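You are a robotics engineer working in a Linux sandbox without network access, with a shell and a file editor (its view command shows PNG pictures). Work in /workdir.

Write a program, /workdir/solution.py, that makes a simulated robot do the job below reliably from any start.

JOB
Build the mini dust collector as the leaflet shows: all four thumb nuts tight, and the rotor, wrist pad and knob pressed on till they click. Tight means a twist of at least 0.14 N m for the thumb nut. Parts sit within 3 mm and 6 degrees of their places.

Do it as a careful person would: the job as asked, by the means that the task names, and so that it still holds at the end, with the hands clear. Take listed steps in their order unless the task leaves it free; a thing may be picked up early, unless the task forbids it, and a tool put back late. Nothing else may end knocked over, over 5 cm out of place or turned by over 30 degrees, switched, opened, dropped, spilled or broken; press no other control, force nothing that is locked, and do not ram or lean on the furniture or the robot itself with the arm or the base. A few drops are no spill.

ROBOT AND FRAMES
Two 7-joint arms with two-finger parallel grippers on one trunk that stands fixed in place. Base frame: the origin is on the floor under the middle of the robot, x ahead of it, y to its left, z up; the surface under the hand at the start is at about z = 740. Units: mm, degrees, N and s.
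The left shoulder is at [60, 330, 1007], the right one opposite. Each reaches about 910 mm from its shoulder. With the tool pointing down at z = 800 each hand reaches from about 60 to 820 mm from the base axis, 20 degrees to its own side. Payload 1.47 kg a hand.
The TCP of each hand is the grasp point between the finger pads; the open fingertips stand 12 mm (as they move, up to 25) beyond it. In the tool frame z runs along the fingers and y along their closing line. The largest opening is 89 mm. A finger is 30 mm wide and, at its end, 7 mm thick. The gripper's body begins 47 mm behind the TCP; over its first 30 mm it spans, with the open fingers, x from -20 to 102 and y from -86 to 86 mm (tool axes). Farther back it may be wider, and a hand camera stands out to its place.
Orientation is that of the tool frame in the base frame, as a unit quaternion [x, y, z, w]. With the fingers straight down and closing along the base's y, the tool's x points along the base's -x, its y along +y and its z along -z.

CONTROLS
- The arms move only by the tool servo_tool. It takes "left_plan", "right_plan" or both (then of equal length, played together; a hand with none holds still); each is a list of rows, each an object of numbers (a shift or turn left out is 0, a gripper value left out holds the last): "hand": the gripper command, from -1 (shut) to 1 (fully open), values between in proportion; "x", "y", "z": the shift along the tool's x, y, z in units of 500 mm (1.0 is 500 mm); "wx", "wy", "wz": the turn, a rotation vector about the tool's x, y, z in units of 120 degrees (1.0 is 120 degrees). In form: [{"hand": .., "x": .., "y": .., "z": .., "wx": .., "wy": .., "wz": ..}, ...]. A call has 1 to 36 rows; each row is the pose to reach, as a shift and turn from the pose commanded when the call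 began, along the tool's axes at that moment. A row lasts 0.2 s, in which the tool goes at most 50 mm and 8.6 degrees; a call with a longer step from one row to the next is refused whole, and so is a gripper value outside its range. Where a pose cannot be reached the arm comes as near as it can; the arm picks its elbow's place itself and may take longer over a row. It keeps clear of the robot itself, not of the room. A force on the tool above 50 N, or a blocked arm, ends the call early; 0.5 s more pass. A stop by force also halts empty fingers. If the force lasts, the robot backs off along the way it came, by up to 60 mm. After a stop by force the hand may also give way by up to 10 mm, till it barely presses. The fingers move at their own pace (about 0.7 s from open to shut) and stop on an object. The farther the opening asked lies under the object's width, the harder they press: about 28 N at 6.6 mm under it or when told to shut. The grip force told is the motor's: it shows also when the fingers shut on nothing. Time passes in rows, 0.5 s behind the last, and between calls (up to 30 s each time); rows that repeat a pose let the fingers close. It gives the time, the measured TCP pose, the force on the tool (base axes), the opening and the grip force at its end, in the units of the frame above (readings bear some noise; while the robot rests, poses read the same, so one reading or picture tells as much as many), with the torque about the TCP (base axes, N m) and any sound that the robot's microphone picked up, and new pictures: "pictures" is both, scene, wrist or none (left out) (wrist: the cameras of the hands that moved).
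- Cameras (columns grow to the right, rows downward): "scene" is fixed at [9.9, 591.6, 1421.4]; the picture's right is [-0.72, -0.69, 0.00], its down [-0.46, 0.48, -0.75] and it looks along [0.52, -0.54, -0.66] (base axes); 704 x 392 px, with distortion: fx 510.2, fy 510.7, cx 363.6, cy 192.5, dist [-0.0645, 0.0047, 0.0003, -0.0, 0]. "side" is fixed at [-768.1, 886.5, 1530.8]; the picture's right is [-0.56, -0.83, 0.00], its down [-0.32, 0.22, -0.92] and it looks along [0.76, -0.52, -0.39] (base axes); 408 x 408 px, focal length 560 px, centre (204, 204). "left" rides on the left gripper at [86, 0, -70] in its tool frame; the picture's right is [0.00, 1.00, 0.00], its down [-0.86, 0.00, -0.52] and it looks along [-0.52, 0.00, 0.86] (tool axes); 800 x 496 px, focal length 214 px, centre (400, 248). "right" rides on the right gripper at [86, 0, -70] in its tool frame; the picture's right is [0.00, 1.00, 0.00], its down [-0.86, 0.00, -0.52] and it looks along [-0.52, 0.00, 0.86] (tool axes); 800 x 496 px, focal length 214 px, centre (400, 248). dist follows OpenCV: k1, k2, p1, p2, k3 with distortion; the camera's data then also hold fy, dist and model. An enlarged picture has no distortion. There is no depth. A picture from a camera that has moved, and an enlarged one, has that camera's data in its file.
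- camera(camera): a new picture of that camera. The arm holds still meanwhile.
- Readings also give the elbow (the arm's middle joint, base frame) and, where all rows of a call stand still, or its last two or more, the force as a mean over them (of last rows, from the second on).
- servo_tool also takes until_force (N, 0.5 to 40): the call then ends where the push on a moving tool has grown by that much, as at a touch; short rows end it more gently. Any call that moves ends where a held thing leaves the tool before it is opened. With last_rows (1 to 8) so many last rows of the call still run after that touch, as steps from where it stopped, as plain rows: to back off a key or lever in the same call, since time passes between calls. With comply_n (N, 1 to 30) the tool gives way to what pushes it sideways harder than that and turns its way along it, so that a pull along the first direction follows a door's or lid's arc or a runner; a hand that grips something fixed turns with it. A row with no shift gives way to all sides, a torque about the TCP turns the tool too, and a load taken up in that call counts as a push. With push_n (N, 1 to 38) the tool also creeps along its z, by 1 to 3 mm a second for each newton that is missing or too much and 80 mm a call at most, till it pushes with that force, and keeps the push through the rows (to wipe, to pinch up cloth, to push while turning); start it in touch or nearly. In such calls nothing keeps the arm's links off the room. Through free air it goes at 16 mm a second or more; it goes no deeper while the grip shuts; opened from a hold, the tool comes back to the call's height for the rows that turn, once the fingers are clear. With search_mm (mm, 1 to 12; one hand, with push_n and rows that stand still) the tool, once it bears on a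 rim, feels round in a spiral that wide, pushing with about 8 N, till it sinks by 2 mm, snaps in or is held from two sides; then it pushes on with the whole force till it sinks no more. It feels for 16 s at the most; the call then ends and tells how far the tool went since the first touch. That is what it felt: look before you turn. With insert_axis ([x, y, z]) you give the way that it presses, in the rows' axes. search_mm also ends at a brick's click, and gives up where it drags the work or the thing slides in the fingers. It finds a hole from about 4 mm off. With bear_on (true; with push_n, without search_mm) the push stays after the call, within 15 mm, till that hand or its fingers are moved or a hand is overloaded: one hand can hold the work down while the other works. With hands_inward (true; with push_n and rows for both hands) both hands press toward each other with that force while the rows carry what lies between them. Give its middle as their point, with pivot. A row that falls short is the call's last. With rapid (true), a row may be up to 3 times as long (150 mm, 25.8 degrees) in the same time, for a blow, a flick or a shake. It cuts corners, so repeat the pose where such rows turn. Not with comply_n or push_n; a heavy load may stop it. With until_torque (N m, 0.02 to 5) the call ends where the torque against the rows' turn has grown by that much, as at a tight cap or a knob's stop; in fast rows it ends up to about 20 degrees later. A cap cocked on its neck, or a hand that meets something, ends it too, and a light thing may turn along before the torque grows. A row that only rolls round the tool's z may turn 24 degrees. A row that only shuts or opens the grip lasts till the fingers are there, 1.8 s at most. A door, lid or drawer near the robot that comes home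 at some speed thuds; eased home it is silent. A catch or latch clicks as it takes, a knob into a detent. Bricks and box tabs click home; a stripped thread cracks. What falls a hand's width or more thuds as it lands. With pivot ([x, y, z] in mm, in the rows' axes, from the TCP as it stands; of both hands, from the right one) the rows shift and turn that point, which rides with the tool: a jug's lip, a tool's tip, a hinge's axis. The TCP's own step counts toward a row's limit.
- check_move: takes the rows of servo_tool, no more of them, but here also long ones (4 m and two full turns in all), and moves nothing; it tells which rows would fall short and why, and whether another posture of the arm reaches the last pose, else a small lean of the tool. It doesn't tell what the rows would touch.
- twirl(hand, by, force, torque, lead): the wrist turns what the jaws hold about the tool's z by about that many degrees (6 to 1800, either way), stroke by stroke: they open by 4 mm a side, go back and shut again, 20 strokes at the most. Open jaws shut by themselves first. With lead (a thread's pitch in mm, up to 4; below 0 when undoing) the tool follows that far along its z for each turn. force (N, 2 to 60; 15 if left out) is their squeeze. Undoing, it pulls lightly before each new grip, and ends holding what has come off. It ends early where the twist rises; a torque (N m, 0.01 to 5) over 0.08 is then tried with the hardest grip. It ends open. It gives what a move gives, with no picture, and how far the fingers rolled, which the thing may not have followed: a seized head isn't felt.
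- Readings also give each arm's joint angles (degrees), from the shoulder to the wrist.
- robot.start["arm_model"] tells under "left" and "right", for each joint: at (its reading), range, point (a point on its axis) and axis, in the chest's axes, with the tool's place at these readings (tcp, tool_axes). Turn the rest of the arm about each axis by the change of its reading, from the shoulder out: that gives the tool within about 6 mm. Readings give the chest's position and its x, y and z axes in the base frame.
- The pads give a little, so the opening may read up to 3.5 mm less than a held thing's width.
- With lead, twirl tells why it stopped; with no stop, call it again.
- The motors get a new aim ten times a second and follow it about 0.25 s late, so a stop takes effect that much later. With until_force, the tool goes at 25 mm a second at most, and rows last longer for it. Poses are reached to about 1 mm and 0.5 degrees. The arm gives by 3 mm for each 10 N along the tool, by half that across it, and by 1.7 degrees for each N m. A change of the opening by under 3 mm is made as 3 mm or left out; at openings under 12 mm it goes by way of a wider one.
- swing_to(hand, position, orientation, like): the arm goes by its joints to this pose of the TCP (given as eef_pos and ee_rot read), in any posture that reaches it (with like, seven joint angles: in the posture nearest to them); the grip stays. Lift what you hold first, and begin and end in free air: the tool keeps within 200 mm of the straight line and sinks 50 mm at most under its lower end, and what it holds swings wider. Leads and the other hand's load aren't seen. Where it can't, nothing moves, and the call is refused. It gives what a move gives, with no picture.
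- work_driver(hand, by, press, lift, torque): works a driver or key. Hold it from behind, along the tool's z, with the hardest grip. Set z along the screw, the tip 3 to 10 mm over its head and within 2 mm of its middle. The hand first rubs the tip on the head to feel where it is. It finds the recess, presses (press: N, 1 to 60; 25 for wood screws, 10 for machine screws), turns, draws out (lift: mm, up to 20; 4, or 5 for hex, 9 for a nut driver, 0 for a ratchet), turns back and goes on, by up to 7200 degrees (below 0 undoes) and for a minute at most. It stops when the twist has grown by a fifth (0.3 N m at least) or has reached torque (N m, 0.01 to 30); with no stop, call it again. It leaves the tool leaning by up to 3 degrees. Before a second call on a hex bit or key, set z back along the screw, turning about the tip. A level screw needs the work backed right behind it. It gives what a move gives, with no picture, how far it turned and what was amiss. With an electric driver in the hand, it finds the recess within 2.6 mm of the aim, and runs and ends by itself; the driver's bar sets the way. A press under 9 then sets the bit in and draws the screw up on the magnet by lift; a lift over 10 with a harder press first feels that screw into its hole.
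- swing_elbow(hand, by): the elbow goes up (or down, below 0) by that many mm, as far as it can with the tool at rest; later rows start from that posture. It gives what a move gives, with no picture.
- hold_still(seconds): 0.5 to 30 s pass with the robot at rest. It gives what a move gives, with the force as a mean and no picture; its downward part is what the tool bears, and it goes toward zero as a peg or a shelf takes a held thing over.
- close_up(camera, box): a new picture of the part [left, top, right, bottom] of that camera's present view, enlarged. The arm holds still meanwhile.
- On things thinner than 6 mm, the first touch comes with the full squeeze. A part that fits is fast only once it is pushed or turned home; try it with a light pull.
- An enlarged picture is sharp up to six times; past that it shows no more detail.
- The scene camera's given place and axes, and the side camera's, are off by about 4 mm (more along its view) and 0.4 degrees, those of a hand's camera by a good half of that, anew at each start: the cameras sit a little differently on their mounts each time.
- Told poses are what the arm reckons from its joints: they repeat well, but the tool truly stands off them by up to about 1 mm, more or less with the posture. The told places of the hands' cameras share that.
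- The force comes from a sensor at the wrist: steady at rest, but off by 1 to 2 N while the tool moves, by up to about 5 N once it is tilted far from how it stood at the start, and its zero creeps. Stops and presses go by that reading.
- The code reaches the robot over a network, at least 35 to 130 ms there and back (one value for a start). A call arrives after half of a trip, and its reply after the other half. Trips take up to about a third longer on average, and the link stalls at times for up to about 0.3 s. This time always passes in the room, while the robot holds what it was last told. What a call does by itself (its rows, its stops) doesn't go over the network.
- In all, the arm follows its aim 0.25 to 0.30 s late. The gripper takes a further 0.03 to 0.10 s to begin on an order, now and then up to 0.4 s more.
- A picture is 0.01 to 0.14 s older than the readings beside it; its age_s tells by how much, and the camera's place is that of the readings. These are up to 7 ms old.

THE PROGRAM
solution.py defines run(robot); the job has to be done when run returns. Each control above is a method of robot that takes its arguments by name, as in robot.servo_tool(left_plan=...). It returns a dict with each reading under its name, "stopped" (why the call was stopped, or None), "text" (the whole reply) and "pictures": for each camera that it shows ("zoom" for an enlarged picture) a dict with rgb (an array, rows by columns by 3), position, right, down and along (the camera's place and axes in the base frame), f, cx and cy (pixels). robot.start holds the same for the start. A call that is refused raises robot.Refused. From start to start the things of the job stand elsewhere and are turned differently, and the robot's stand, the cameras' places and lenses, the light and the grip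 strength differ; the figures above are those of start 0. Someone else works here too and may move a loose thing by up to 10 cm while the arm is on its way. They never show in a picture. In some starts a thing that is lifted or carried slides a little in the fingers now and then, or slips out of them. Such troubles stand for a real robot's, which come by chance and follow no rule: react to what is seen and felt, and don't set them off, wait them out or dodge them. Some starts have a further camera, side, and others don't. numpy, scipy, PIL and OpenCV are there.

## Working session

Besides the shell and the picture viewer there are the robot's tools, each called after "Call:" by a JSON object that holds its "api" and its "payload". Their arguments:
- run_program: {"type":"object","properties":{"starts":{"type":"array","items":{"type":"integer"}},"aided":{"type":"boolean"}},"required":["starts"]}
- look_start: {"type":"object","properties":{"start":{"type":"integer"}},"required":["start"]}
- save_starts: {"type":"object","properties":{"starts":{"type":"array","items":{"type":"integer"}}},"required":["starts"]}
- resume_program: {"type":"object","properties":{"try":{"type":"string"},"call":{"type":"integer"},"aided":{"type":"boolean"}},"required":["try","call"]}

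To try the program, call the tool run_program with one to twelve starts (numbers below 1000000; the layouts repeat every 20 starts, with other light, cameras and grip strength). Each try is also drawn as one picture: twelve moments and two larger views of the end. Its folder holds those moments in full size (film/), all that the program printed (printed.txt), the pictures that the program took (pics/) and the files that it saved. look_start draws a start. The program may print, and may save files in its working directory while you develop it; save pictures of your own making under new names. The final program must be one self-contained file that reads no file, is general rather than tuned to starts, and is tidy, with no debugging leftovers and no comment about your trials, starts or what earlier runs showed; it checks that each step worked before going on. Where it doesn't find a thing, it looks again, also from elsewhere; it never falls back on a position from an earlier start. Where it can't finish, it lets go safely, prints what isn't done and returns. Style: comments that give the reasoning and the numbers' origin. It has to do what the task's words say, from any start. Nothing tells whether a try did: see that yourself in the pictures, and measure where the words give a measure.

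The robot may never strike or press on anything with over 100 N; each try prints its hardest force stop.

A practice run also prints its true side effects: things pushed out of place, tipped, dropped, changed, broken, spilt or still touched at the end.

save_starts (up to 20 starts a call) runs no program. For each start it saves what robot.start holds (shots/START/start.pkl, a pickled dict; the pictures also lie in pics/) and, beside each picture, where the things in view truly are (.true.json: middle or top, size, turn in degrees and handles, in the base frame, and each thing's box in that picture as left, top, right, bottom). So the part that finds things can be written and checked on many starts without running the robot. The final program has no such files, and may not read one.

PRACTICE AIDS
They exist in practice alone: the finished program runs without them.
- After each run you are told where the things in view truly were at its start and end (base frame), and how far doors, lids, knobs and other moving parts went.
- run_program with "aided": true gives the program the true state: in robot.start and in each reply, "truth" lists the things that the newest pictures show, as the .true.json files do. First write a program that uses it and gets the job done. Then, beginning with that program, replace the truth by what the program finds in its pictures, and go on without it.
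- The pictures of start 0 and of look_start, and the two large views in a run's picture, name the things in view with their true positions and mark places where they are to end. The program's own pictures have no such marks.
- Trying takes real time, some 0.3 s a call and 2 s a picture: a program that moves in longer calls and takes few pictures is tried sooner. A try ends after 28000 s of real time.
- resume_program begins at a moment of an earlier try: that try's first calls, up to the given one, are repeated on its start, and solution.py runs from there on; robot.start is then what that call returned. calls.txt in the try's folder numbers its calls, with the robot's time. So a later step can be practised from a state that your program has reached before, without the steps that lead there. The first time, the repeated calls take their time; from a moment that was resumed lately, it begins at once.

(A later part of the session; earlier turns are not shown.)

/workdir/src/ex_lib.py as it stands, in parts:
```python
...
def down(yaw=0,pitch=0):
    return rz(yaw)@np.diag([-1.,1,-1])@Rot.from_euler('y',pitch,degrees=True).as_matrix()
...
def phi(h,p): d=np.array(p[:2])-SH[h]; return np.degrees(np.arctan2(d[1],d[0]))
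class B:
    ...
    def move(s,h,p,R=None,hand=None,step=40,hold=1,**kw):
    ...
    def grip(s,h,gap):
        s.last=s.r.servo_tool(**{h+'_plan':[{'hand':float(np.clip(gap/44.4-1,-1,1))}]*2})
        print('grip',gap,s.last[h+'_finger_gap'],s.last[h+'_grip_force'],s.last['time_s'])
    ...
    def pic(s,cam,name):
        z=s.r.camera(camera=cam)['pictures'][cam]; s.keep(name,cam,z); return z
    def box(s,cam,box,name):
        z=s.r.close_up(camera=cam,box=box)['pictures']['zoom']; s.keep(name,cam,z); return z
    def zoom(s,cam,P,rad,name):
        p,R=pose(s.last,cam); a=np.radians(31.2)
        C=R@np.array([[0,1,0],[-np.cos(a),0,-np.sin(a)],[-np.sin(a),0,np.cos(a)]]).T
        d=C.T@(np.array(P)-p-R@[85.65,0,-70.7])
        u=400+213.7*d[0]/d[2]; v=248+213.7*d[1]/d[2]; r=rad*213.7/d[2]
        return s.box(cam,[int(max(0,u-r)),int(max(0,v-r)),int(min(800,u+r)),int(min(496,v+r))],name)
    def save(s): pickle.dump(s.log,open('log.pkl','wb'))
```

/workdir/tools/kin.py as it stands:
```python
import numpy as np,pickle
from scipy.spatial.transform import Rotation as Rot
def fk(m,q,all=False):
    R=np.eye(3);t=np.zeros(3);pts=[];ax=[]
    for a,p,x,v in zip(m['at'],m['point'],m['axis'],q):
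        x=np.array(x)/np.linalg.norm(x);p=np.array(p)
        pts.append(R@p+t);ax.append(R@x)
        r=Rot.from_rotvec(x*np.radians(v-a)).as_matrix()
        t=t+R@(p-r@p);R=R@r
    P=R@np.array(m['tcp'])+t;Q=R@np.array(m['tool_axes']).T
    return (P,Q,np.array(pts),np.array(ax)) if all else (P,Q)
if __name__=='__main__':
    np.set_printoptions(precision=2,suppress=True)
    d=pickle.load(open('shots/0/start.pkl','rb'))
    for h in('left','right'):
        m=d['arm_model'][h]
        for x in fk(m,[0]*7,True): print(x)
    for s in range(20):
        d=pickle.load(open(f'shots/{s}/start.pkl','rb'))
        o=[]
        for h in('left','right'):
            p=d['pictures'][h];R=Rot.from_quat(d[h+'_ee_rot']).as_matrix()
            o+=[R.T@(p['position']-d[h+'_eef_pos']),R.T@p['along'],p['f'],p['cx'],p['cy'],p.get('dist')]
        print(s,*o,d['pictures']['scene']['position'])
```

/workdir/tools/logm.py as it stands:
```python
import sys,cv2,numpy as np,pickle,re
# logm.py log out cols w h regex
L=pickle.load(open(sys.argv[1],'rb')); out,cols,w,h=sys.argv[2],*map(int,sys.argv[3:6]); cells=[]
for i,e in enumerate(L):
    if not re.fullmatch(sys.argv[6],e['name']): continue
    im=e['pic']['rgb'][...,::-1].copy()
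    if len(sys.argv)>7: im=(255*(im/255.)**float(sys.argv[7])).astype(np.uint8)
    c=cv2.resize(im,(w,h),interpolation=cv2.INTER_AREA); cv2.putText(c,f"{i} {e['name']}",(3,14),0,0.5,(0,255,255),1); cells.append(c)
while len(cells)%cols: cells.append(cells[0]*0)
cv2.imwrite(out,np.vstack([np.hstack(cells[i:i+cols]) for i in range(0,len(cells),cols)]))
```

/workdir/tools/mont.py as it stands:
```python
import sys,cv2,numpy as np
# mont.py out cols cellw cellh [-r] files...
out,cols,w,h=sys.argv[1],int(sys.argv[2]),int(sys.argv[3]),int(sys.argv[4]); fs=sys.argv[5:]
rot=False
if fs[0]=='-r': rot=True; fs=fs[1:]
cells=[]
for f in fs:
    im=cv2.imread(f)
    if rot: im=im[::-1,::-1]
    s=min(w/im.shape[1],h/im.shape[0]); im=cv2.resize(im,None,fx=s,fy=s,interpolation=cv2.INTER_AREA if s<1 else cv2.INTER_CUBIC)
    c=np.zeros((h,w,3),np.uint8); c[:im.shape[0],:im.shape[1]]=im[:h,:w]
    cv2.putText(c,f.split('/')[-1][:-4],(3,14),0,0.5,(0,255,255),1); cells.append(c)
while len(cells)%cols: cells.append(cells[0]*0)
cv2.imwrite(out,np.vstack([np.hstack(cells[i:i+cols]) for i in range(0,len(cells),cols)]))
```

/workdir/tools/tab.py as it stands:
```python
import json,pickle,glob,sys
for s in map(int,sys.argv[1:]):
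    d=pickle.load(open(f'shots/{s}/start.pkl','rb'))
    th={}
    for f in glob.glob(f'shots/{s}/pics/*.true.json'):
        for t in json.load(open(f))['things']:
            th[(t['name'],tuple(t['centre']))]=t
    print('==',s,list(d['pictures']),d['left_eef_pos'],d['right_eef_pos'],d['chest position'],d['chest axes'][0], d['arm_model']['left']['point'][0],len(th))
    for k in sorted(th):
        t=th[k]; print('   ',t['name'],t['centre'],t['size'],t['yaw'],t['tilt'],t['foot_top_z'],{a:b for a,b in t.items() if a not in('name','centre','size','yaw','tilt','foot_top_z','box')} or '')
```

View /workdir/pics/a.png

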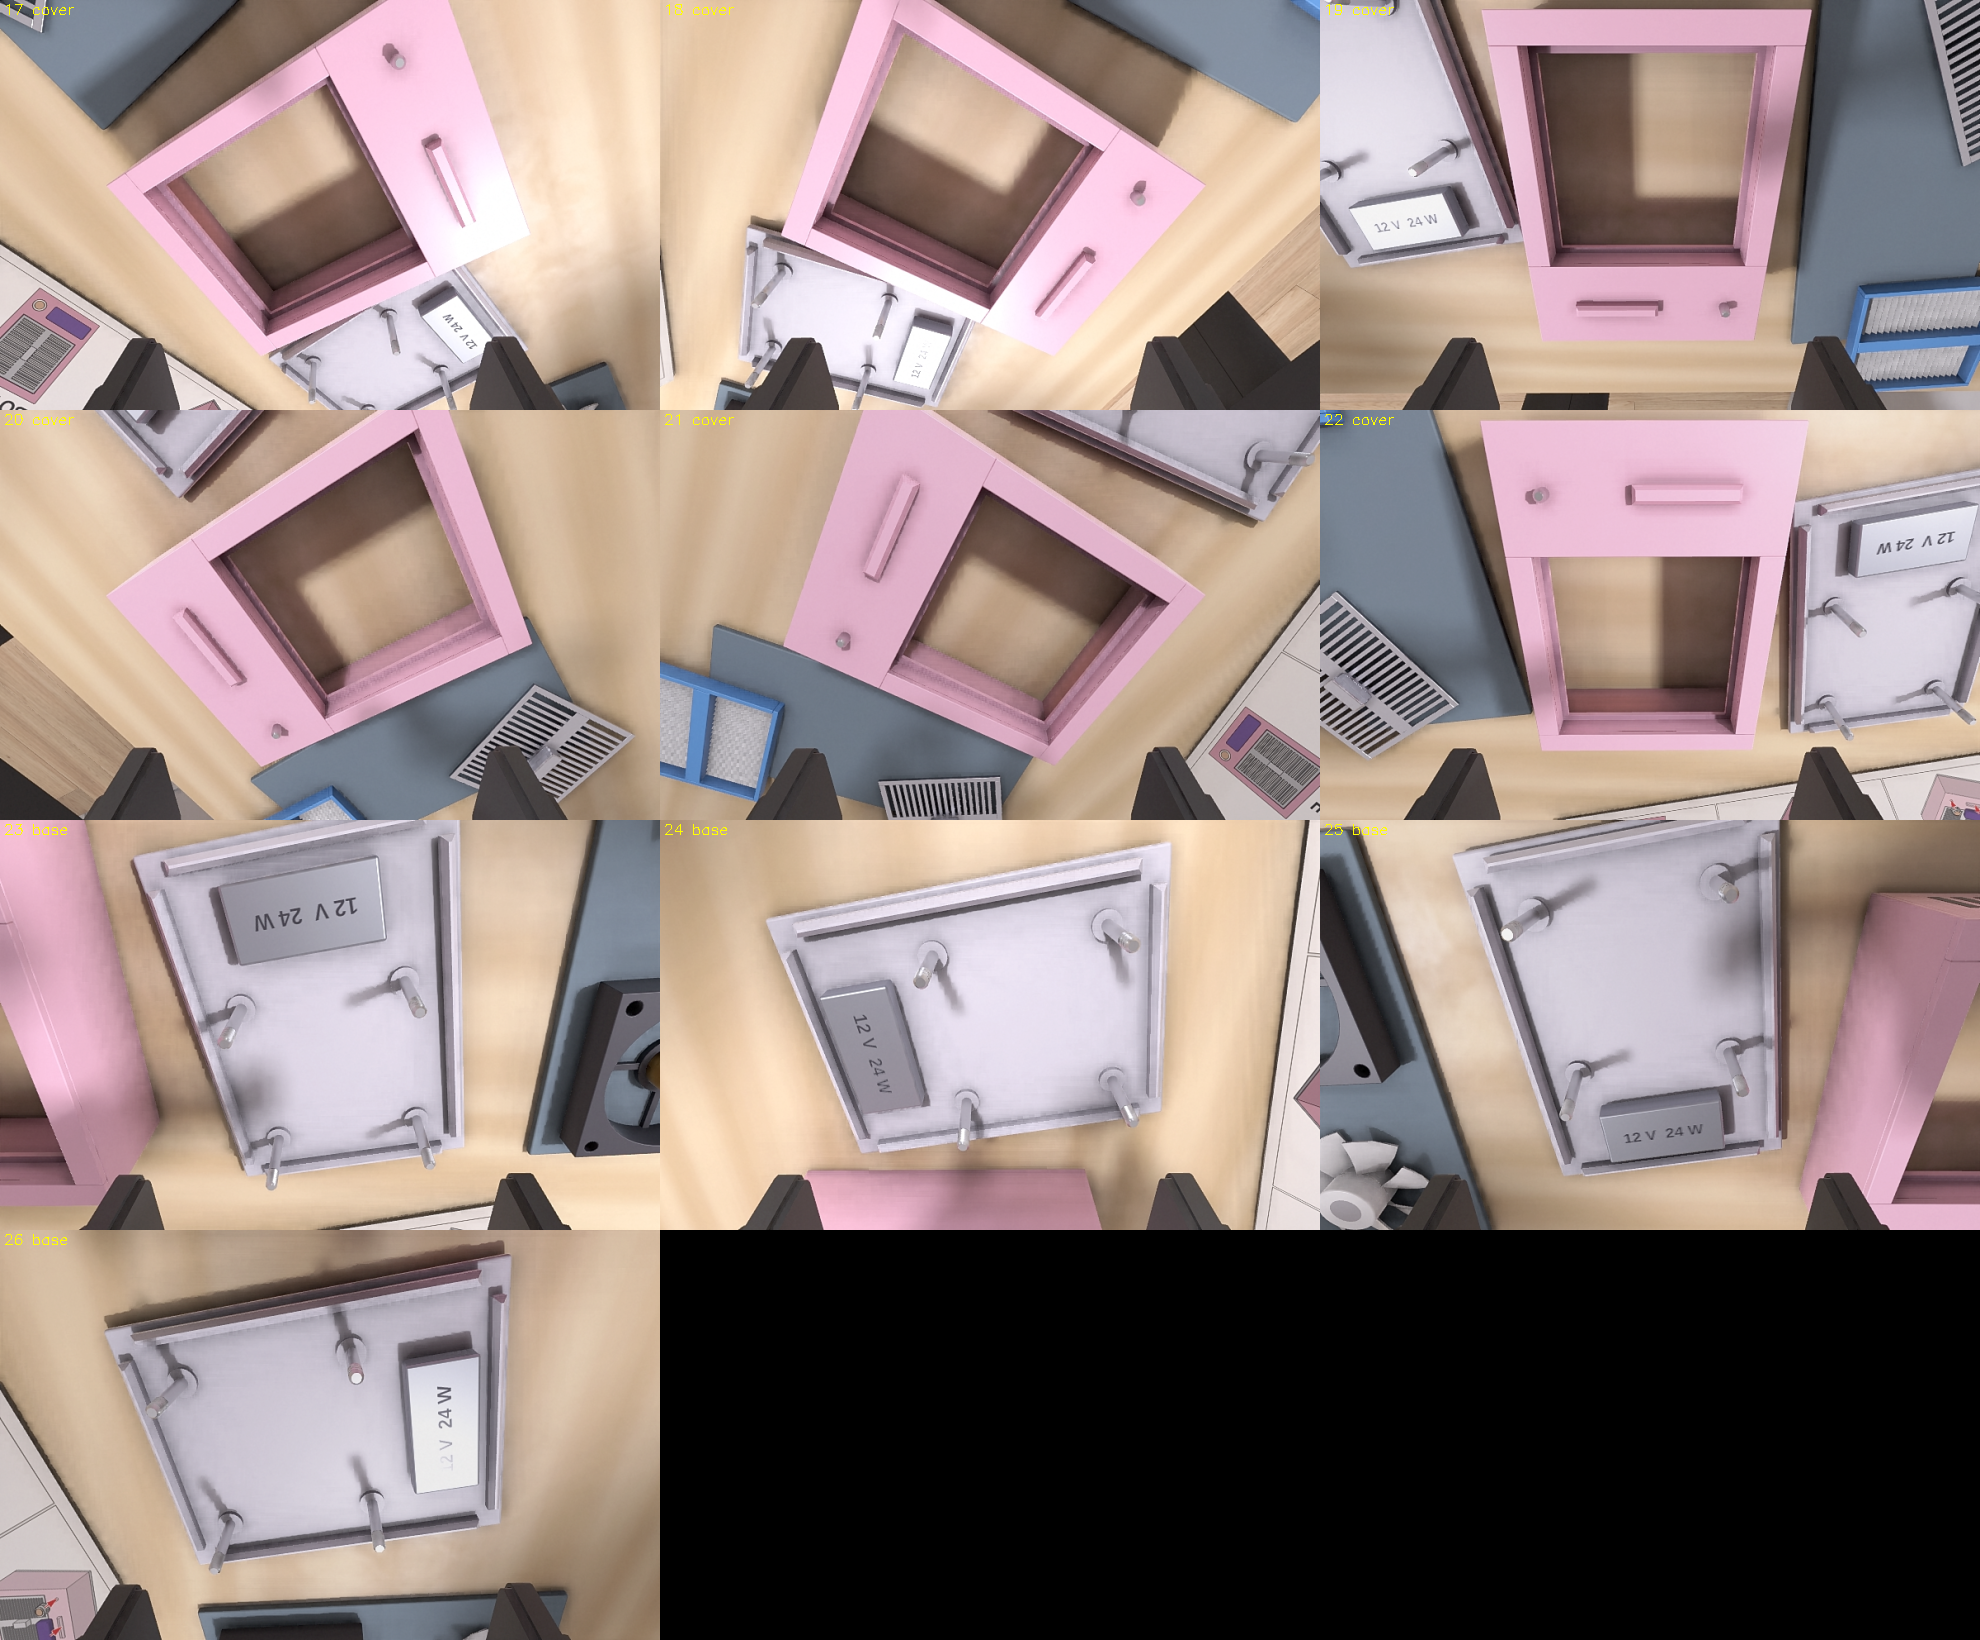

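```bash
cd /workdir; cat > src/ex1.py <<'E'
def run(robot):
    b=B(robot)
    try: go(b,robot)
    finally:
        b.log.append(dict(name='truth',truth=robot.start['truth'])); b.save()
def go(b,robot):
    import io,contextlib
    T={}
    for t in robot.start['truth']: T.setdefault(t['name'],[]).append(np.array(t['centre']))
    t0=time.time()
    base=T['collector base'][0]
    def fingers(h):
        for g in(0,45,88.8):
            b.grip(h,g)
            b.box(h,[260,262,540,436],f'fing{g}')
        b.pic(h,'fingw')
    def around(h,c,z,rad,name,yaws):
        for y in yaws:
            b.move(h,[c[0],c[1],z],down(phi(h,c)+180+y),hold=2)
            b.zoom(h,c,rad,name)
    def pair(h,c,z,rad,name,y,d=55):
        R=down(y)
        for s in(-1,1):
            b.move(h,np.array([c[0],c[1],z])+R@[-30,s*d,0],R,hold=2)
            b.zoom(h,c,rad,name)
    with open('moves.txt','w') as f, contextlib.redirect_stdout(f):
        b.move('right',[400,-350,1000],down(-90))
        b.move('left',[450,330,1000],down(-90))
        c=T['fan frame'][0]
        b.move('left',[base[0]-150,base[1],850],down(-90)); fingers('left')
        b.move('left',[c[0]-50,c[1],880],down(-90))
        around('left',c,850,70,'frame',(135,45,-45,-135))
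        pair('left',T['fan rotor'][0],840,50,'rotor',60)
        for n in('speed knob','wrist pad'): pair('left',T[n][0],820,55,n,60)
        for n in('thumb nut','rubber damper'):
            for c in T[n]: pair('left',c,820,35,n,60)
        b.move('left',[350,400,1000],down(60))
        around('right',T['collector cover'][0]+[0,0,30],940,130,'cover',(135,45,-45,-135))
        around('right',base,880,115,'base',(-135,-45,45,135))
        b.move('right',[base[0]-150,base[1],880],down(-60)); fingers('right')
        b.move('right',[base[0]-150,base[1]-300,920],down(-60))
        for n in('grille','pleated filter'): pair('right',T[n][0],860,85,n,-70)
    print(time.time()-t0,time.time())
E
cat src/ex_lib.py src/ex1.py > solution.py
```

```text
(no output)
```

Call:
{"api": "run_program", "payload": {"starts": [1,3,4,7,11,14,15,19], "aided": true}}

```text
start 1: the program ran to its end; ended at 110 s after 97 calls; force stops 0; side effects: none; picture: runs/006_start1/film.png
truly, at the start (base frame, mm): collector base middle [515.0, 11.0, 767.0], turned -88.0 degrees; rubber damper middle [338.0, 384.0, 752.0], turned 28.0 degrees; rubber damper middle [370.0, 346.0, 752.0], turned -107.0 degrees; rubber damper middle [388.0, 397.0, 749.0], turned -104.0 degrees; rubber damper middle [406.0, 293.0, 752.0], turned 11.0 degrees; fan frame middle [531.0, 187.0, 756.0], turned 89.0 degrees; collector cover middle [447.0, -192.0, 780.0], turned -90.0 degrees; pleated filter middle [317.0, -407.0, 752.0], turned -180.0 degrees; grille middle [497.0, -391.0, 754.0], turned -119.0 degrees; thumb nut middle [446.0, 359.0, 754.0], turned -90.0 degrees; thumb nut middle [446.0, 311.0, 754.0], turned -90.0 degrees; thumb nut middle [490.0, 359.0, 754.0], turned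 -90.0 degrees; thumb nut middle [490.0, 311.0, 754.0], turned -90.0 degrees; fan rotor middle [392.0, 196.0, 760.0], turned -90.0 degrees; wrist pad middle [564.0, 335.0, 754.0], turned -90.0 degrees; speed knob middle [527.0, 335.0, 754.0], turned -90.0 degrees
truly, at the end (base frame, mm): collector base middle [515.0, 11.0, 767.0], turned -88.0 degrees; rubber damper middle [338.0, 384.0, 752.0], turned 28.0 degrees; rubber damper middle [356.0, 319.0, 752.0], turned -105.0 degrees; rubber damper middle [388.0, 397.0, 749.0], turned -104.0 degrees; rubber damper middle [406.0, 293.0, 752.0], turned 11.0 degrees; fan frame middle [531.0, 187.0, 756.0], turned 89.0 degrees; collector cover middle [447.0, -192.0, 780.0], turned -90.0 degrees; pleated filter middle [317.0, -407.0, 752.0], turned -180.0 degrees; grille middle [497.0, -391.0, 754.0], turned -119.0 degrees; thumb nut middle [446.0, 359.0, 754.0], turned -90.0 degrees; thumb nut middle [446.0, 311.0, 754.0], turned -90.0 degrees; thumb nut middle [490.0, 359.0, 754.0], turned -90.0 degrees; thumb nut middle [490.0, 311.0, 754.0], turned -90.0 degrees; fan rotor middle [392.0, 196.0, 760.0], turned -90.0 degrees; wrist pad middle [564.0, 335.0, 754.0], turned -90.0 degrees; speed knob middle [527.0, 335.0, 754.0], turned -90.0 degrees
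106.44392490386963 1798695333.7008088

start 3: the program ran to its end; ended at 118 s after 98 calls; force stops 0; side effects: none; picture: runs/006_start3/film.png
truly, at the start (base frame, mm): collector base middle [597.0, -134.0, 767.0], turned -93.0 degrees; rubber damper middle [440.0, 144.0, 752.0], turned -139.0 degrees; rubber damper middle [454.0, 178.0, 752.0], turned 12.0 degrees; rubber damper middle [481.0, 250.0, 746.0], turned -149.0 degrees; rubber damper middle [432.0, 248.0, 747.0], turned -146.0 degrees; fan frame middle [570.0, 57.0, 756.0], turned -9.0 degrees; collector cover middle [602.0, -304.0, 780.0], turned 89.0 degrees; pleated filter middle [487.0, -563.0, 752.0], turned 129.0 degrees; grille middle [622.0, -463.0, 754.0], turned 102.0 degrees; thumb nut middle [546.0, 209.0, 754.0], turned -90.0 degrees; thumb nut middle [546.0, 161.0, 754.0], turned -90.0 degrees; thumb nut middle [590.0, 209.0, 754.0], turned -90.0 degrees; thumb nut middle [590.0, 161.0, 754.0], turned -90.0 degrees; fan rotor middle [456.0, 41.0, 760.0], turned -93.0 degrees; wrist pad middle [690.0, 219.0, 754.0], turned 163.0 degrees; speed knob middle [574.0, 251.0, 751.0], turned 2.0 degrees
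truly, at the end (base frame, mm): collector base middle [597.0, -134.0, 767.0], turned -93.0 degrees; rubber damper middle [440.0, 144.0, 752.0], turned -139.0 degrees; rubber damper middle [454.0, 178.0, 752.0], turned 12.0 degrees; rubber damper middle [481.0, 250.0, 746.0], turned -149.0 degrees; rubber damper middle [432.0, 248.0, 747.0], turned -146.0 degrees; fan frame middle [570.0, 57.0, 756.0], turned -9.0 degrees; collector cover middle [602.0, -304.0, 780.0], turned 89.0 degrees; pleated filter middle [487.0, -563.0, 752.0], turned 129.0 degrees; grille middle [622.0, -463.0, 754.0], turned 102.0 degrees; thumb nut middle [546.0, 209.0, 754.0], turned -90.0 degrees; thumb nut middle [546.0, 161.0, 754.0], turned -90.0 degrees; thumb nut middle [590.0, 209.0, 754.0], turned -90.0 degrees; thumb nut middle [590.0, 161.0, 754.0], turned -90.0 degrees; fan rotor middle [456.0, 41.0, 760.0], turned -93.0 degrees; wrist pad middle [690.0, 219.0, 754.0], turned 163.0 degrees; speed knob middle [574.0, 251.0, 751.0], turned 2.0 degrees
110.37091779708862 1798695319.5316927

start 4: the program ran to its end; ended at 119 s after 98 calls; force stops 0; side effects: none; picture: runs/006_start4/film.png
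truly, at the start (base frame, mm): collector base middle [545.0, -100.0, 767.0], turned -93.0 degrees; rubber damper middle [495.0, 302.0, 749.0], turned -153.0 degrees; rubber damper middle [416.0, 257.0, 752.0], turned -72.0 degrees; rubber damper middle [453.0, 279.0, 752.0], turned -72.0 degrees; rubber damper middle [410.0, 207.0, 752.0], turned -103.0 degrees; fan frame middle [581.0, 76.0, 756.0], turned -92.0 degrees; collector cover middle [481.0, -283.0, 780.0], turned -90.0 degrees; pleated filter middle [411.0, -482.0, 752.0], turned 174.0 degrees; grille middle [635.0, -515.0, 754.0], turned 154.0 degrees; thumb nut middle [497.0, 263.0, 754.0], turned -86.0 degrees; thumb nut middle [500.0, 215.0, 754.0], turned -86.0 degrees; thumb nut middle [541.0, 266.0, 754.0], turned -86.0 degrees; thumb nut middle [542.0, 187.0, 754.0], turned -91.0 degrees; fan rotor middle [452.0, 81.0, 760.0], turned -92.0 degrees; wrist pad middle [617.0, 246.0, 754.0], turned -86.0 degrees; speed knob middle [580.0, 244.0, 754.0], turned -86.0 degrees
truly, at the end (base frame, mm): collector base middle [545.0, -100.0, 767.0], turned -93.0 degrees; rubber damper middle [495.0, 302.0, 749.0], turned -153.0 degrees; rubber damper middle [416.0, 257.0, 752.0], turned -72.0 degrees; rubber damper middle [453.0, 279.0, 752.0], turned -72.0 degrees; rubber damper middle [410.0, 207.0, 752.0], turned -103.0 degrees; fan frame middle [581.0, 76.0, 756.0], turned -92.0 degrees; collector cover middle [481.0, -283.0, 780.0], turned -90.0 degrees; pleated filter middle [411.0, -482.0, 752.0], turned 174.0 degrees; grille middle [635.0, -515.0, 754.0], turned 154.0 degrees; thumb nut middle [497.0, 263.0, 754.0], turned -86.0 degrees; thumb nut middle [500.0, 215.0, 754.0], turned -86.0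 degrees; thumb nut middle [541.0, 266.0, 754.0], turned -86.0 degrees; thumb nut middle [542.0, 187.0, 754.0], turned -91.0 degrees; fan rotor middle [452.0, 81.0, 760.0], turned -92.0 degrees; wrist pad middle [617.0, 246.0, 754.0], turned -86.0 degrees; speed knob middle [580.0, 244.0, 754.0], turned -86.0 degrees
109.45910501480103 1798695319.0562775

start 7: the program ran to its end; ended at 123 s after 98 calls; force stops 0; side effects: none; picture: runs/006_start7/film.png
truly, at the start (base frame, mm): collector base middle [551.0, -109.0, 767.0], turned -89.0 degrees; rubber damper middle [438.0, 171.0, 749.0], turned -83.0 degrees; rubber damper middle [450.0, 284.0, 752.0], turned 126.0 degrees; rubber damper middle [435.0, 243.0, 752.0], turned -55.0 degrees; rubber damper middle [541.0, 172.0, 746.0], turned 50.0 degrees; fan frame middle [596.0, 43.0, 756.0], turned -82.0 degrees; collector cover middle [509.0, -276.0, 780.0], turned -83.0 degrees; pleated filter middle [435.0, -448.0, 752.0], turned -91.0 degrees; grille middle [614.0, -498.0, 754.0], turned 125.0 degrees; thumb nut middle [496.0, 259.0, 754.0], turned -90.0 degrees; thumb nut middle [496.0, 211.0, 754.0], turned -90.0 degrees; thumb nut middle [540.0, 259.0, 754.0], turned -90.0 degrees; thumb nut middle [540.0, 211.0, 754.0], turned -90.0 degrees; fan rotor middle [434.0, 66.0, 760.0], turned -85.0 degrees; wrist pad middle [583.0, 271.0, 754.0], turned -91.0 degrees; speed knob middle [403.0, 298.0, 752.0], turned 109.0 degrees
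truly, at the end (base frame, mm): collector base middle [551.0, -109.0, 767.0], turned -89.0 degrees; rubber damper middle [438.0, 171.0, 749.0], turned -83.0 degrees; rubber damper middle [450.0, 284.0, 752.0], turned 126.0 degrees; rubber damper middle [435.0, 243.0, 752.0], turned -55.0 degrees; rubber damper middle [541.0, 172.0, 746.0], turned 50.0 degrees; fan frame middle [596.0, 43.0, 756.0], turned -82.0 degrees; collector cover middle [509.0, -276.0, 780.0], turned -83.0 degrees; pleated filter middle [435.0, -448.0, 752.0], turned -91.0 degrees; grille middle [614.0, -498.0, 754.0], turned 125.0 degrees; thumb nut middle [496.0, 259.0, 754.0], turned -90.0 degrees; thumb nut middle [496.0, 211.0, 754.0], turned -90.0 degrees; thumb nut middle [540.0, 259.0, 754.0], turned -90.0 degrees; thumb nut middle [540.0, 211.0, 754.0], turned -90.0 degrees; fan rotor middle [434.0, 66.0, 760.0], turned -85.0 degrees; wrist pad middle [583.0, 271.0, 754.0], turned -91.0 degrees; speed knob middle [403.0, 298.0, 752.0], turned 109.0 degrees
114.80943703651428 1798695342.3630178

start 11: the program ran to its end; ended at 120 s after 97 calls; force stops 0; side effects: none; picture: runs/006_start11/film.png
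truly, at the start (base frame, mm): collector base middle [530.0, -33.0, 767.0], turned -87.0 degrees; rubber damper middle [432.0, 345.0, 752.0], turned 15.0 degrees; rubber damper middle [385.0, 247.0, 752.0], turned 142.0 degrees; rubber damper middle [315.0, 317.0, 747.0], turned -83.0 degrees; rubber damper middle [378.0, 350.0, 749.0], turned 59.0 degrees; fan frame middle [521.0, 143.0, 756.0], turned -90.0 degrees; collector cover middle [442.0, -208.0, 780.0], turned -80.0 degrees; pleated filter middle [348.0, -461.0, 752.0], turned 135.0 degrees; grille middle [580.0, -462.0, 754.0], turned -139.0 degrees; thumb nut middle [441.0, 320.0, 754.0], turned -84.0 degrees; thumb nut middle [432.0, 254.0, 754.0], turned -8.0 degrees; thumb nut middle [485.0, 325.0, 754.0], turned -84.0 degrees; thumb nut middle [495.0, 260.0, 754.0], turned 78.0 degrees; fan rotor middle [392.0, 142.0, 760.0], turned -90.0 degrees; wrist pad middle [561.0, 309.0, 754.0], turned -84.0 degrees; speed knob middle [524.0, 305.0, 754.0], turned -84.0 degrees
truly, at the end (base frame, mm): collector base middle [530.0, -33.0, 767.0], turned -87.0 degrees; rubber damper middle [432.0, 345.0, 752.0], turned 15.0 degrees; rubber damper middle [385.0, 247.0, 752.0], turned 142.0 degrees; rubber damper middle [315.0, 317.0, 747.0], turned -83.0 degrees; rubber damper middle [378.0, 350.0, 749.0], turned 59.0 degrees; fan frame middle [521.0, 143.0, 756.0], turned -90.0 degrees; collector cover middle [442.0, -208.0, 780.0], turned -80.0 degrees; pleated filter middle [348.0, -461.0, 752.0], turned 135.0 degrees; grille middle [580.0, -462.0, 754.0], turned -139.0 degrees; thumb nut middle [441.0, 320.0, 754.0], turned -84.0 degrees; thumb nut middle [401.0, 297.0, 754.0], turned -8.0 degrees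; thumb nut middle [485.0, 325.0, 754.0], turned -84.0 degrees; thumb nut middle [495.0, 260.0, 754.0], turned 78.0 degrees; fan rotor middle [392.0, 142.0, 760.0], turned -90.0 degrees; wrist pad middle [561.0, 309.0, 754.0], turned -84.0 degrees; speed knob middle [524.0, 305.0, 754.0], turned -84.0 degrees
112.61101126670837 1798695321.7669103

start 14: the program ran to its end; ended at 118 s after 97 calls; force stops 0; side effects: none; picture: runs/006_start14/film.png
truly, at the start (base frame, mm): collector base middle [551.0, -53.0, 767.0], turned -86.0 degrees; rubber damper middle [435.0, 231.0, 752.0], turned -5.0 degrees; rubber damper middle [397.0, 254.0, 752.0], turned 118.0 degrees; rubber damper middle [406.0, 354.0, 747.0], turned 2.0 degrees; rubber damper middle [575.0, 321.0, 752.0], turned 144.0 degrees; fan frame middle [579.0, 117.0, 756.0], turned -86.0 degrees; collector cover middle [535.0, -218.0, 780.0], turned -90.0 degrees; pleated filter middle [441.0, -465.0, 752.0], turned -75.0 degrees; grille middle [625.0, -435.0, 754.0], turned 167.0 degrees; thumb nut middle [500.0, 356.0, 751.0], turned 5.0 degrees; thumb nut middle [480.0, 269.0, 754.0], turned 53.0 degrees; thumb nut middle [540.0, 309.0, 754.0], turned -90.0 degrees; thumb nut middle [540.0, 261.0, 754.0], turned -90.0 degrees; fan rotor middle [450.0, 108.0, 760.0], turned -86.0 degrees; wrist pad middle [614.0, 285.0, 754.0], turned -90.0 degrees; speed knob middle [577.0, 285.0, 754.0], turned -90.0 degrees
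truly, at the end (base frame, mm): collector base middle [551.0, -53.0, 767.0], turned -86.0 degrees; rubber damper middle [435.0, 231.0, 752.0], turned -5.0 degrees; rubber damper middle [397.0, 254.0, 752.0], turned 118.0 degrees; rubber damper middle [406.0, 354.0, 747.0], turned 2.0 degrees; rubber damper middle [575.0, 321.0, 752.0], turned 144.0 degrees; fan frame middle [579.0, 117.0, 756.0], turned -86.0 degrees; collector cover middle [535.0, -218.0, 780.0], turned -90.0 degrees; pleated filter middle [441.0, -465.0, 752.0], turned -75.0 degrees; grille middle [625.0, -435.0, 754.0], turned 167.0 degrees; thumb nut middle [500.0, 356.0, 751.0], turned 5.0 degrees; thumb nut middle [480.0, 269.0, 754.0], turned 53.0 degrees; thumb nut middle [540.0, 309.0, 754.0], turned -90.0 degrees; thumb nut middle [540.0, 261.0, 754.0], turned -90.0 degrees; fan rotor middle [450.0, 108.0, 760.0], turned -86.0 degrees; wrist pad middle [614.0, 285.0, 754.0], turned -90.0 degrees; speed knob middle [577.0, 285.0, 754.0], turned -90.0 degrees
110.1363525390625 1798695319.6047778

start 15: the program ran to its end; ended at 127 s after 98 calls; force stops 0; side effects: none; picture: runs/006_start15/film.png
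truly, at the start (base frame, mm): collector base middle [549.0, -130.0, 767.0], turned -87.0 degrees; rubber damper middle [415.0, 235.0, 752.0], turned 157.0 degrees; rubber damper middle [408.0, 192.0, 752.0], turned 171.0 degrees; rubber damper middle [452.0, 209.0, 752.0], turned -90.0 degrees; rubber damper middle [397.0, 139.0, 752.0], turned 131.0 degrees; fan frame middle [586.0, 32.0, 756.0], turned -88.0 degrees; collector cover middle [478.0, -307.0, 780.0], turned -89.0 degrees; pleated filter middle [422.0, -529.0, 752.0], turned 162.0 degrees; grille middle [591.0, -529.0, 754.0], turned 159.0 degrees; thumb nut middle [496.0, 209.0, 754.0], turned -90.0 degrees; thumb nut middle [496.0, 161.0, 754.0], turned -90.0 degrees; thumb nut middle [540.0, 209.0, 754.0], turned -90.0 degrees; thumb nut middle [538.0, 146.0, 754.0], turned 21.0 degrees; fan rotor middle [456.0, 29.0, 760.0], turned -88.0 degrees; wrist pad middle [634.0, 174.0, 754.0], turned 81.0 degrees; speed knob middle [577.0, 185.0, 754.0], turned -90.0 degrees
truly, at the end (base frame, mm): collector base middle [549.0, -130.0, 767.0], turned -87.0 degrees; rubber damper middle [415.0, 235.0, 752.0], turned 157.0 degrees; rubber damper middle [408.0, 192.0, 752.0], turned 171.0 degrees; rubber damper middle [452.0, 209.0, 752.0], turned -90.0 degrees; rubber damper middle [397.0, 139.0, 752.0], turned 131.0 degrees; fan frame middle [586.0, 32.0, 756.0], turned -88.0 degrees; collector cover middle [478.0, -307.0, 780.0], turned -89.0 degrees; pleated filter middle [422.0, -529.0, 752.0], turned 162.0 degrees; grille middle [591.0, -529.0, 754.0], turned 159.0 degrees; thumb nut middle [496.0, 209.0, 754.0], turned -90.0 degrees; thumb nut middle [496.0, 161.0, 754.0], turned -90.0 degrees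; thumb nut middle [540.0, 209.0, 754.0], turned -90.0 degrees; thumb nut middle [532.0, 176.0, 754.0], turned 21.0 degrees; fan rotor middle [456.0, 29.0, 760.0], turned -88.0 degrees; wrist pad middle [634.0, 174.0, 754.0], turned 81.0 degrees; speed knob middle [577.0, 185.0, 754.0], turned -90.0 degrees
117.68385291099548 1798695344.3640747

start 19: the program ran to its end; ended at 124 s after 98 calls; force stops 0; side effects: none; picture: runs/006_start19/film.png
truly, at the start (base frame, mm): collector base middle [507.0, -143.0, 767.0], turned -99.0 degrees; rubber damper middle [359.0, 256.0, 747.0], turned -178.0 degrees; rubber damper middle [320.0, 180.0, 747.0], turned -86.0 degrees; rubber damper middle [328.0, 147.0, 749.0], turned 16.0 degrees; rubber damper middle [475.0, 123.0, 749.0], turned -179.0 degrees; fan frame middle [522.0, 30.0, 756.0], turned -90.0 degrees; collector cover middle [439.0, -315.0, 780.0], turned -90.0 degrees; pleated filter middle [353.0, -483.0, 752.0], turned 12.0 degrees; grille middle [566.0, -528.0, 754.0], turned 110.0 degrees; thumb nut middle [446.0, 209.0, 754.0], turned -90.0 degrees; thumb nut middle [446.0, 161.0, 754.0], turned -90.0 degrees; thumb nut middle [490.0, 209.0, 754.0], turned -90.0 degrees; thumb nut middle [490.0, 161.0, 754.0], turned -90.0 degrees; fan rotor middle [393.0, 30.0, 760.0], turned -90.0 degrees; wrist pad middle [564.0, 185.0, 754.0], turned -90.0 degrees; speed knob middle [527.0, 185.0, 754.0], turned -90.0 degrees
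truly, at the end (base frame, mm): collector base middle [507.0, -143.0, 767.0], turned -99.0 degrees; rubber damper middle [359.0, 256.0, 747.0], turned -178.0 degrees; rubber damper middle [320.0, 180.0, 747.0], turned -86.0 degrees; rubber damper middle [328.0, 147.0, 749.0], turned 16.0 degrees; rubber damper middle [475.0, 123.0, 749.0], turned -179.0 degrees; fan frame middle [522.0, 30.0, 756.0], turned -90.0 degrees; collector cover middle [439.0, -315.0, 780.0], turned -90.0 degrees; pleated filter middle [353.0, -483.0, 752.0], turned 12.0 degrees; grille middle [566.0, -528.0, 754.0], turned 110.0 degrees; thumb nut middle [446.0, 209.0, 754.0], turned -90.0 degrees; thumb nut middle [446.0, 161.0, 754.0], turned -90.0 degrees; thumb nut middle [490.0, 209.0, 754.0], turned -90.0 degrees; thumb nut middle [490.0, 161.0, 754.0], turned -90.0 degrees; fan rotor middle [393.0, 30.0, 760.0], turned -90.0 degrees; wrist pad middle [564.0, 185.0, 754.0], turned -90.0 degrees; speed knob middle [527.0, 185.0, 754.0], turned -90.0 degrees
115.40429997444153 1798695342.296525
```

```bash
cd /workdir; ls runs; df -h . | tail -1; du -sh runs
```

```text
002_start1
003_start0
004_start0
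005_start0
006_start1
006_start11
006_start14
006_start15
006_start19
006_start3
006_start4
006_start7
/dev/vda        252G  2.2G   79G   3% /
746M	runs
```

```bash
cd /workdir
sed -i 's/for i,e in enumerate(L):/for i,e in enumerate(L):\n    if "pic" not in e: continue/' tools/logm.py
python3 tools/logm.py runs/006_start4/log.pkl pics/a.png 2 800 496 'fing.*' 0.6; python3 -c "
import cv2;a=cv2.imread('pics/a.png');cv2.imwrite('pics/a.png',a[:992])"
```

```text
(no output)
```

View /workdir/pics/a.png

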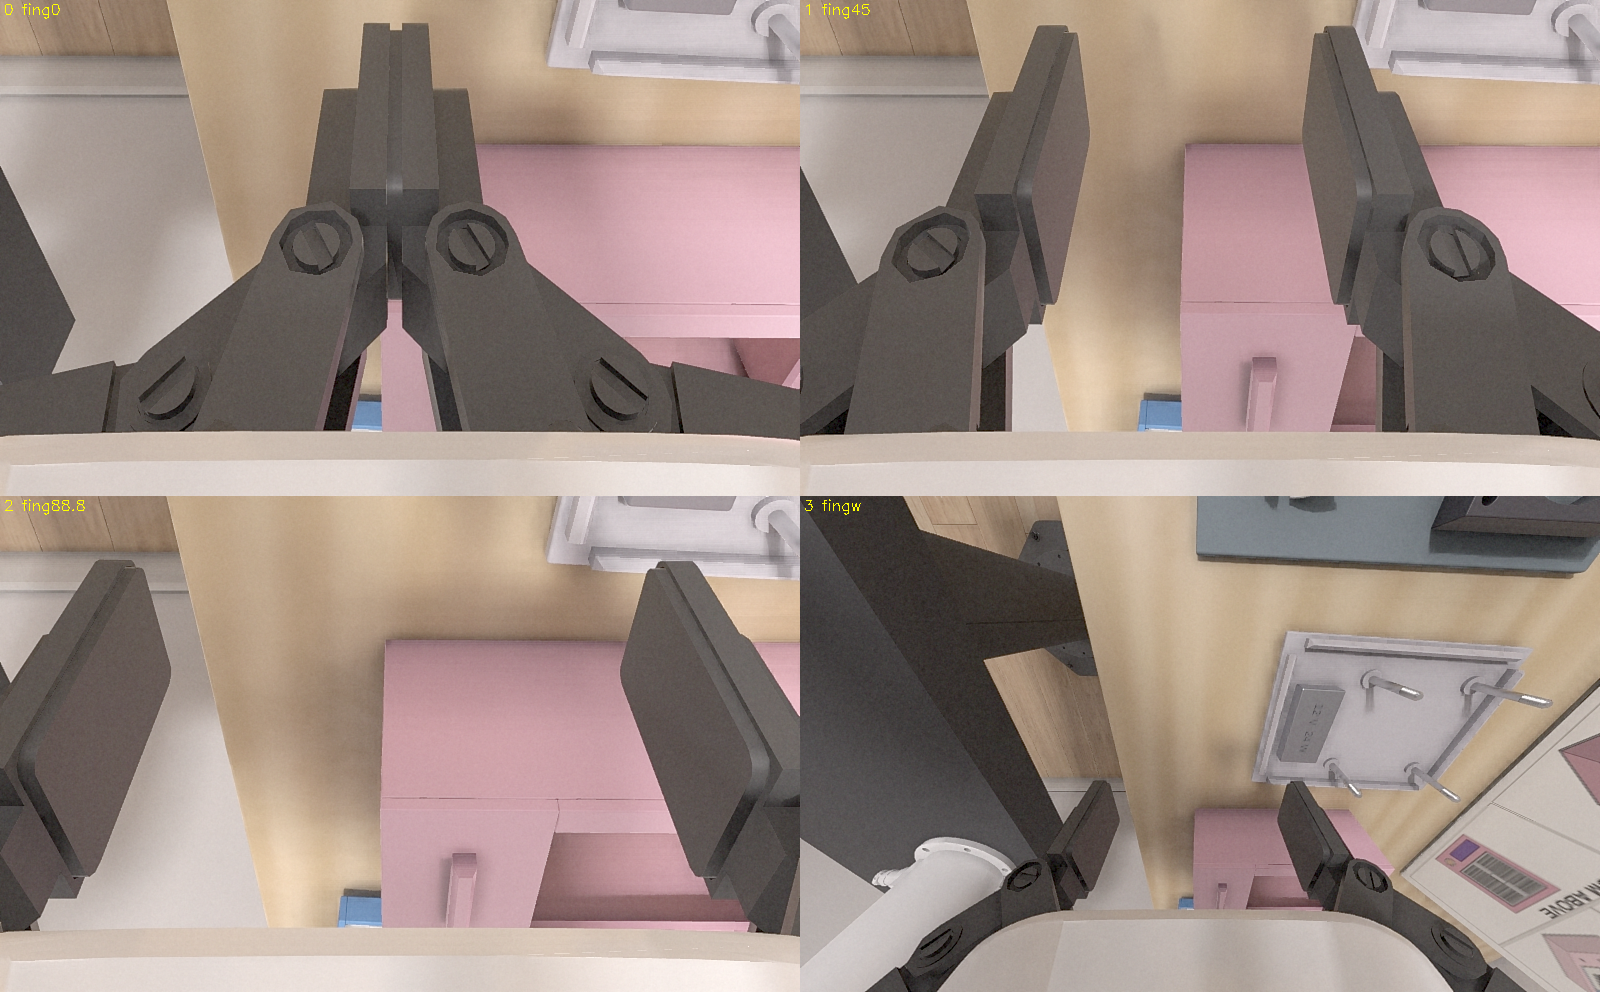

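```bash
cd /workdir; cat > tools/dv.py <<'E'
import numpy as np,cv2,pickle
from scipy.spatial.transform import Rotation as Rot
from scipy.optimize import least_squares
np.set_printoptions(precision=2,suppress=True,linewidth=200)
def T(p=(0,0,0),w=(0,0,0)):
    M=np.eye(4);M[:3,:3]=Rot.from_rotvec(w,degrees=True).as_matrix();M[:3,3]=p;return M
def ap(M,P): return np.asarray(P)@M[:3,:3].T+M[:3,3]
inv=np.linalg.inv
a=np.radians(31.2)
CAM=np.eye(4);CAM[:3,:3]=np.array([[0,1,0],[-np.cos(a),0,-np.sin(a)],[-np.sin(a),0,np.cos(a)]]).T;CAM[:3,3]=[85.65,0,-70.7]
class V:
    def __init__(s,e):
        p=e['pic'];s.e=e;s.rgb=p['rgb'];s.f=p['f'];s.c=np.array([p['cx'],p['cy']])-.5
        M=np.eye(4);M[:3,:3]=Rot.from_matrix(np.column_stack([p['right'],p['down'],p['along']])).as_matrix();M[:3,3]=p['position'];s.told=M;s.M=M
        s._im=None
    @property
    def im(s):
        if s._im is None: s._im=cv2.GaussianBlur(s.rgb.astype('f'),(0,0),0.8)
        return s._im
    def proj(s,P,M=None):
        d=ap(inv(s.M if M is None else M),P);return s.c+s.f*d[...,:2]/d[...,2:]
    def ray(s,uv):
        uv=np.asarray(uv,float);return np.concatenate([(uv-s.c)/s.f,np.ones(uv.shape[:-1]+(1,))],-1)@s.M[:3,:3].T
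    def search(s,uv,n,r):
        k=np.arange(-r-1,r+1.01,.5);t=n[:,::-1]*[1,-1]
        pr=0
        for o in(-1.5,0,1.5):
            q=(uv+o*t)[:,None]+n[:,None]*k[None,:,None]
            pr=pr+cv2.remap(s.im,q[...,0].astype('f'),q[...,1].astype('f'),cv2.INTER_CUBIC,borderMode=cv2.BORDER_REPLICATE)/3
        g=np.linalg.norm(pr[:,2:]-pr[:,:-2],axis=2);k=k[1:-1]
        pk=(g[:,1:-1]>=g[:,2:])&(g[:,1:-1]>g[:,:-2])
        sc=np.where(pk,np.sqrt(g[:,1:-1]),0)*np.exp(-.5*(k[1:-1]/r)**2*2)
        j=sc.argmax(1)+1;i=np.arange(len(uv));a,b,c=g[i,j-1],g[i,j],g[i,j+1]
        off=k[j]+.25*(a-c)/np.minimum(a-2*b+c,-1e-6)
        H,W=s.rgb.shape[:2]
        ok=(sc.max(1)>0)&(b>2)&(uv>r+2).all(1)&(uv<[W-r-3,H-r-3]).all(1)
        return uv+n*off[:,None],ok
def load(run):
    L=pickle.load(open(f'/workdir/runs/{run}/log.pkl','rb'))
    tr={}
    for t in L[-1].get('truth',[]): tr.setdefault(t['name'],[]).append(t)
    return [V(e) for e in L if 'pic' in e],tr
def tpose(t): return T([*t['centre'][:2],t['foot_top_z'][0]],[0,0,t['yaw']])
def ortho(v,M,z,r,s,c=(0,0),grid=10):
    g=np.arange(-r,r,s);X,Y=np.meshgrid(g+c[0],-g+c[1]);uv=v.proj(ap(M,np.stack([X,Y,X*0+z],-1))).astype('f')
    o=cv2.remap(v.rgb,uv[...,0],uv[...,1],cv2.INTER_CUBIC)[...,::-1].copy()
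    if grid:
        for x in np.arange(-200,201,grid):
            for y in np.arange(-200,201,grid):
                cv2.circle(o,(int(round((x-c[0]+r)/s)),int(round((r-y+c[1])/s))),2 if x%50==0 and y%50==0 else 1,(0,0,255) if x and y else (0,255,0),-1)
    return o
E
python3 - <<'E'
import sys;sys.path.insert(0,'tools')
from dv import *
vs,tr=load('006_start4')
g=lambda n:[v for v in vs if v.e['name']==n]
im=[ortho(g('cover')[0],tpose(tr['collector cover'][0]),72,100,.3125),ortho(g('base')[0],tpose(tr['collector base'][0]),6,100,.3125),ortho(g('frame')[0],tpose(tr['fan frame'][0]),20,64,.2),
ortho(g('grille')[0],tpose(tr['grille'][0]),3,64,.2),ortho(g('pleated filter')[0],tpose(tr['pleated filter'][0]),13,64,.2),ortho(g('rotor')[0],tpose(tr['fan rotor'][0]),28,64,.2)]
cv2.imwrite('pics/a.png',np.vstack([np.hstack(im[:3]),np.hstack(im[3:])]))
E
```

```text
(no output)
```

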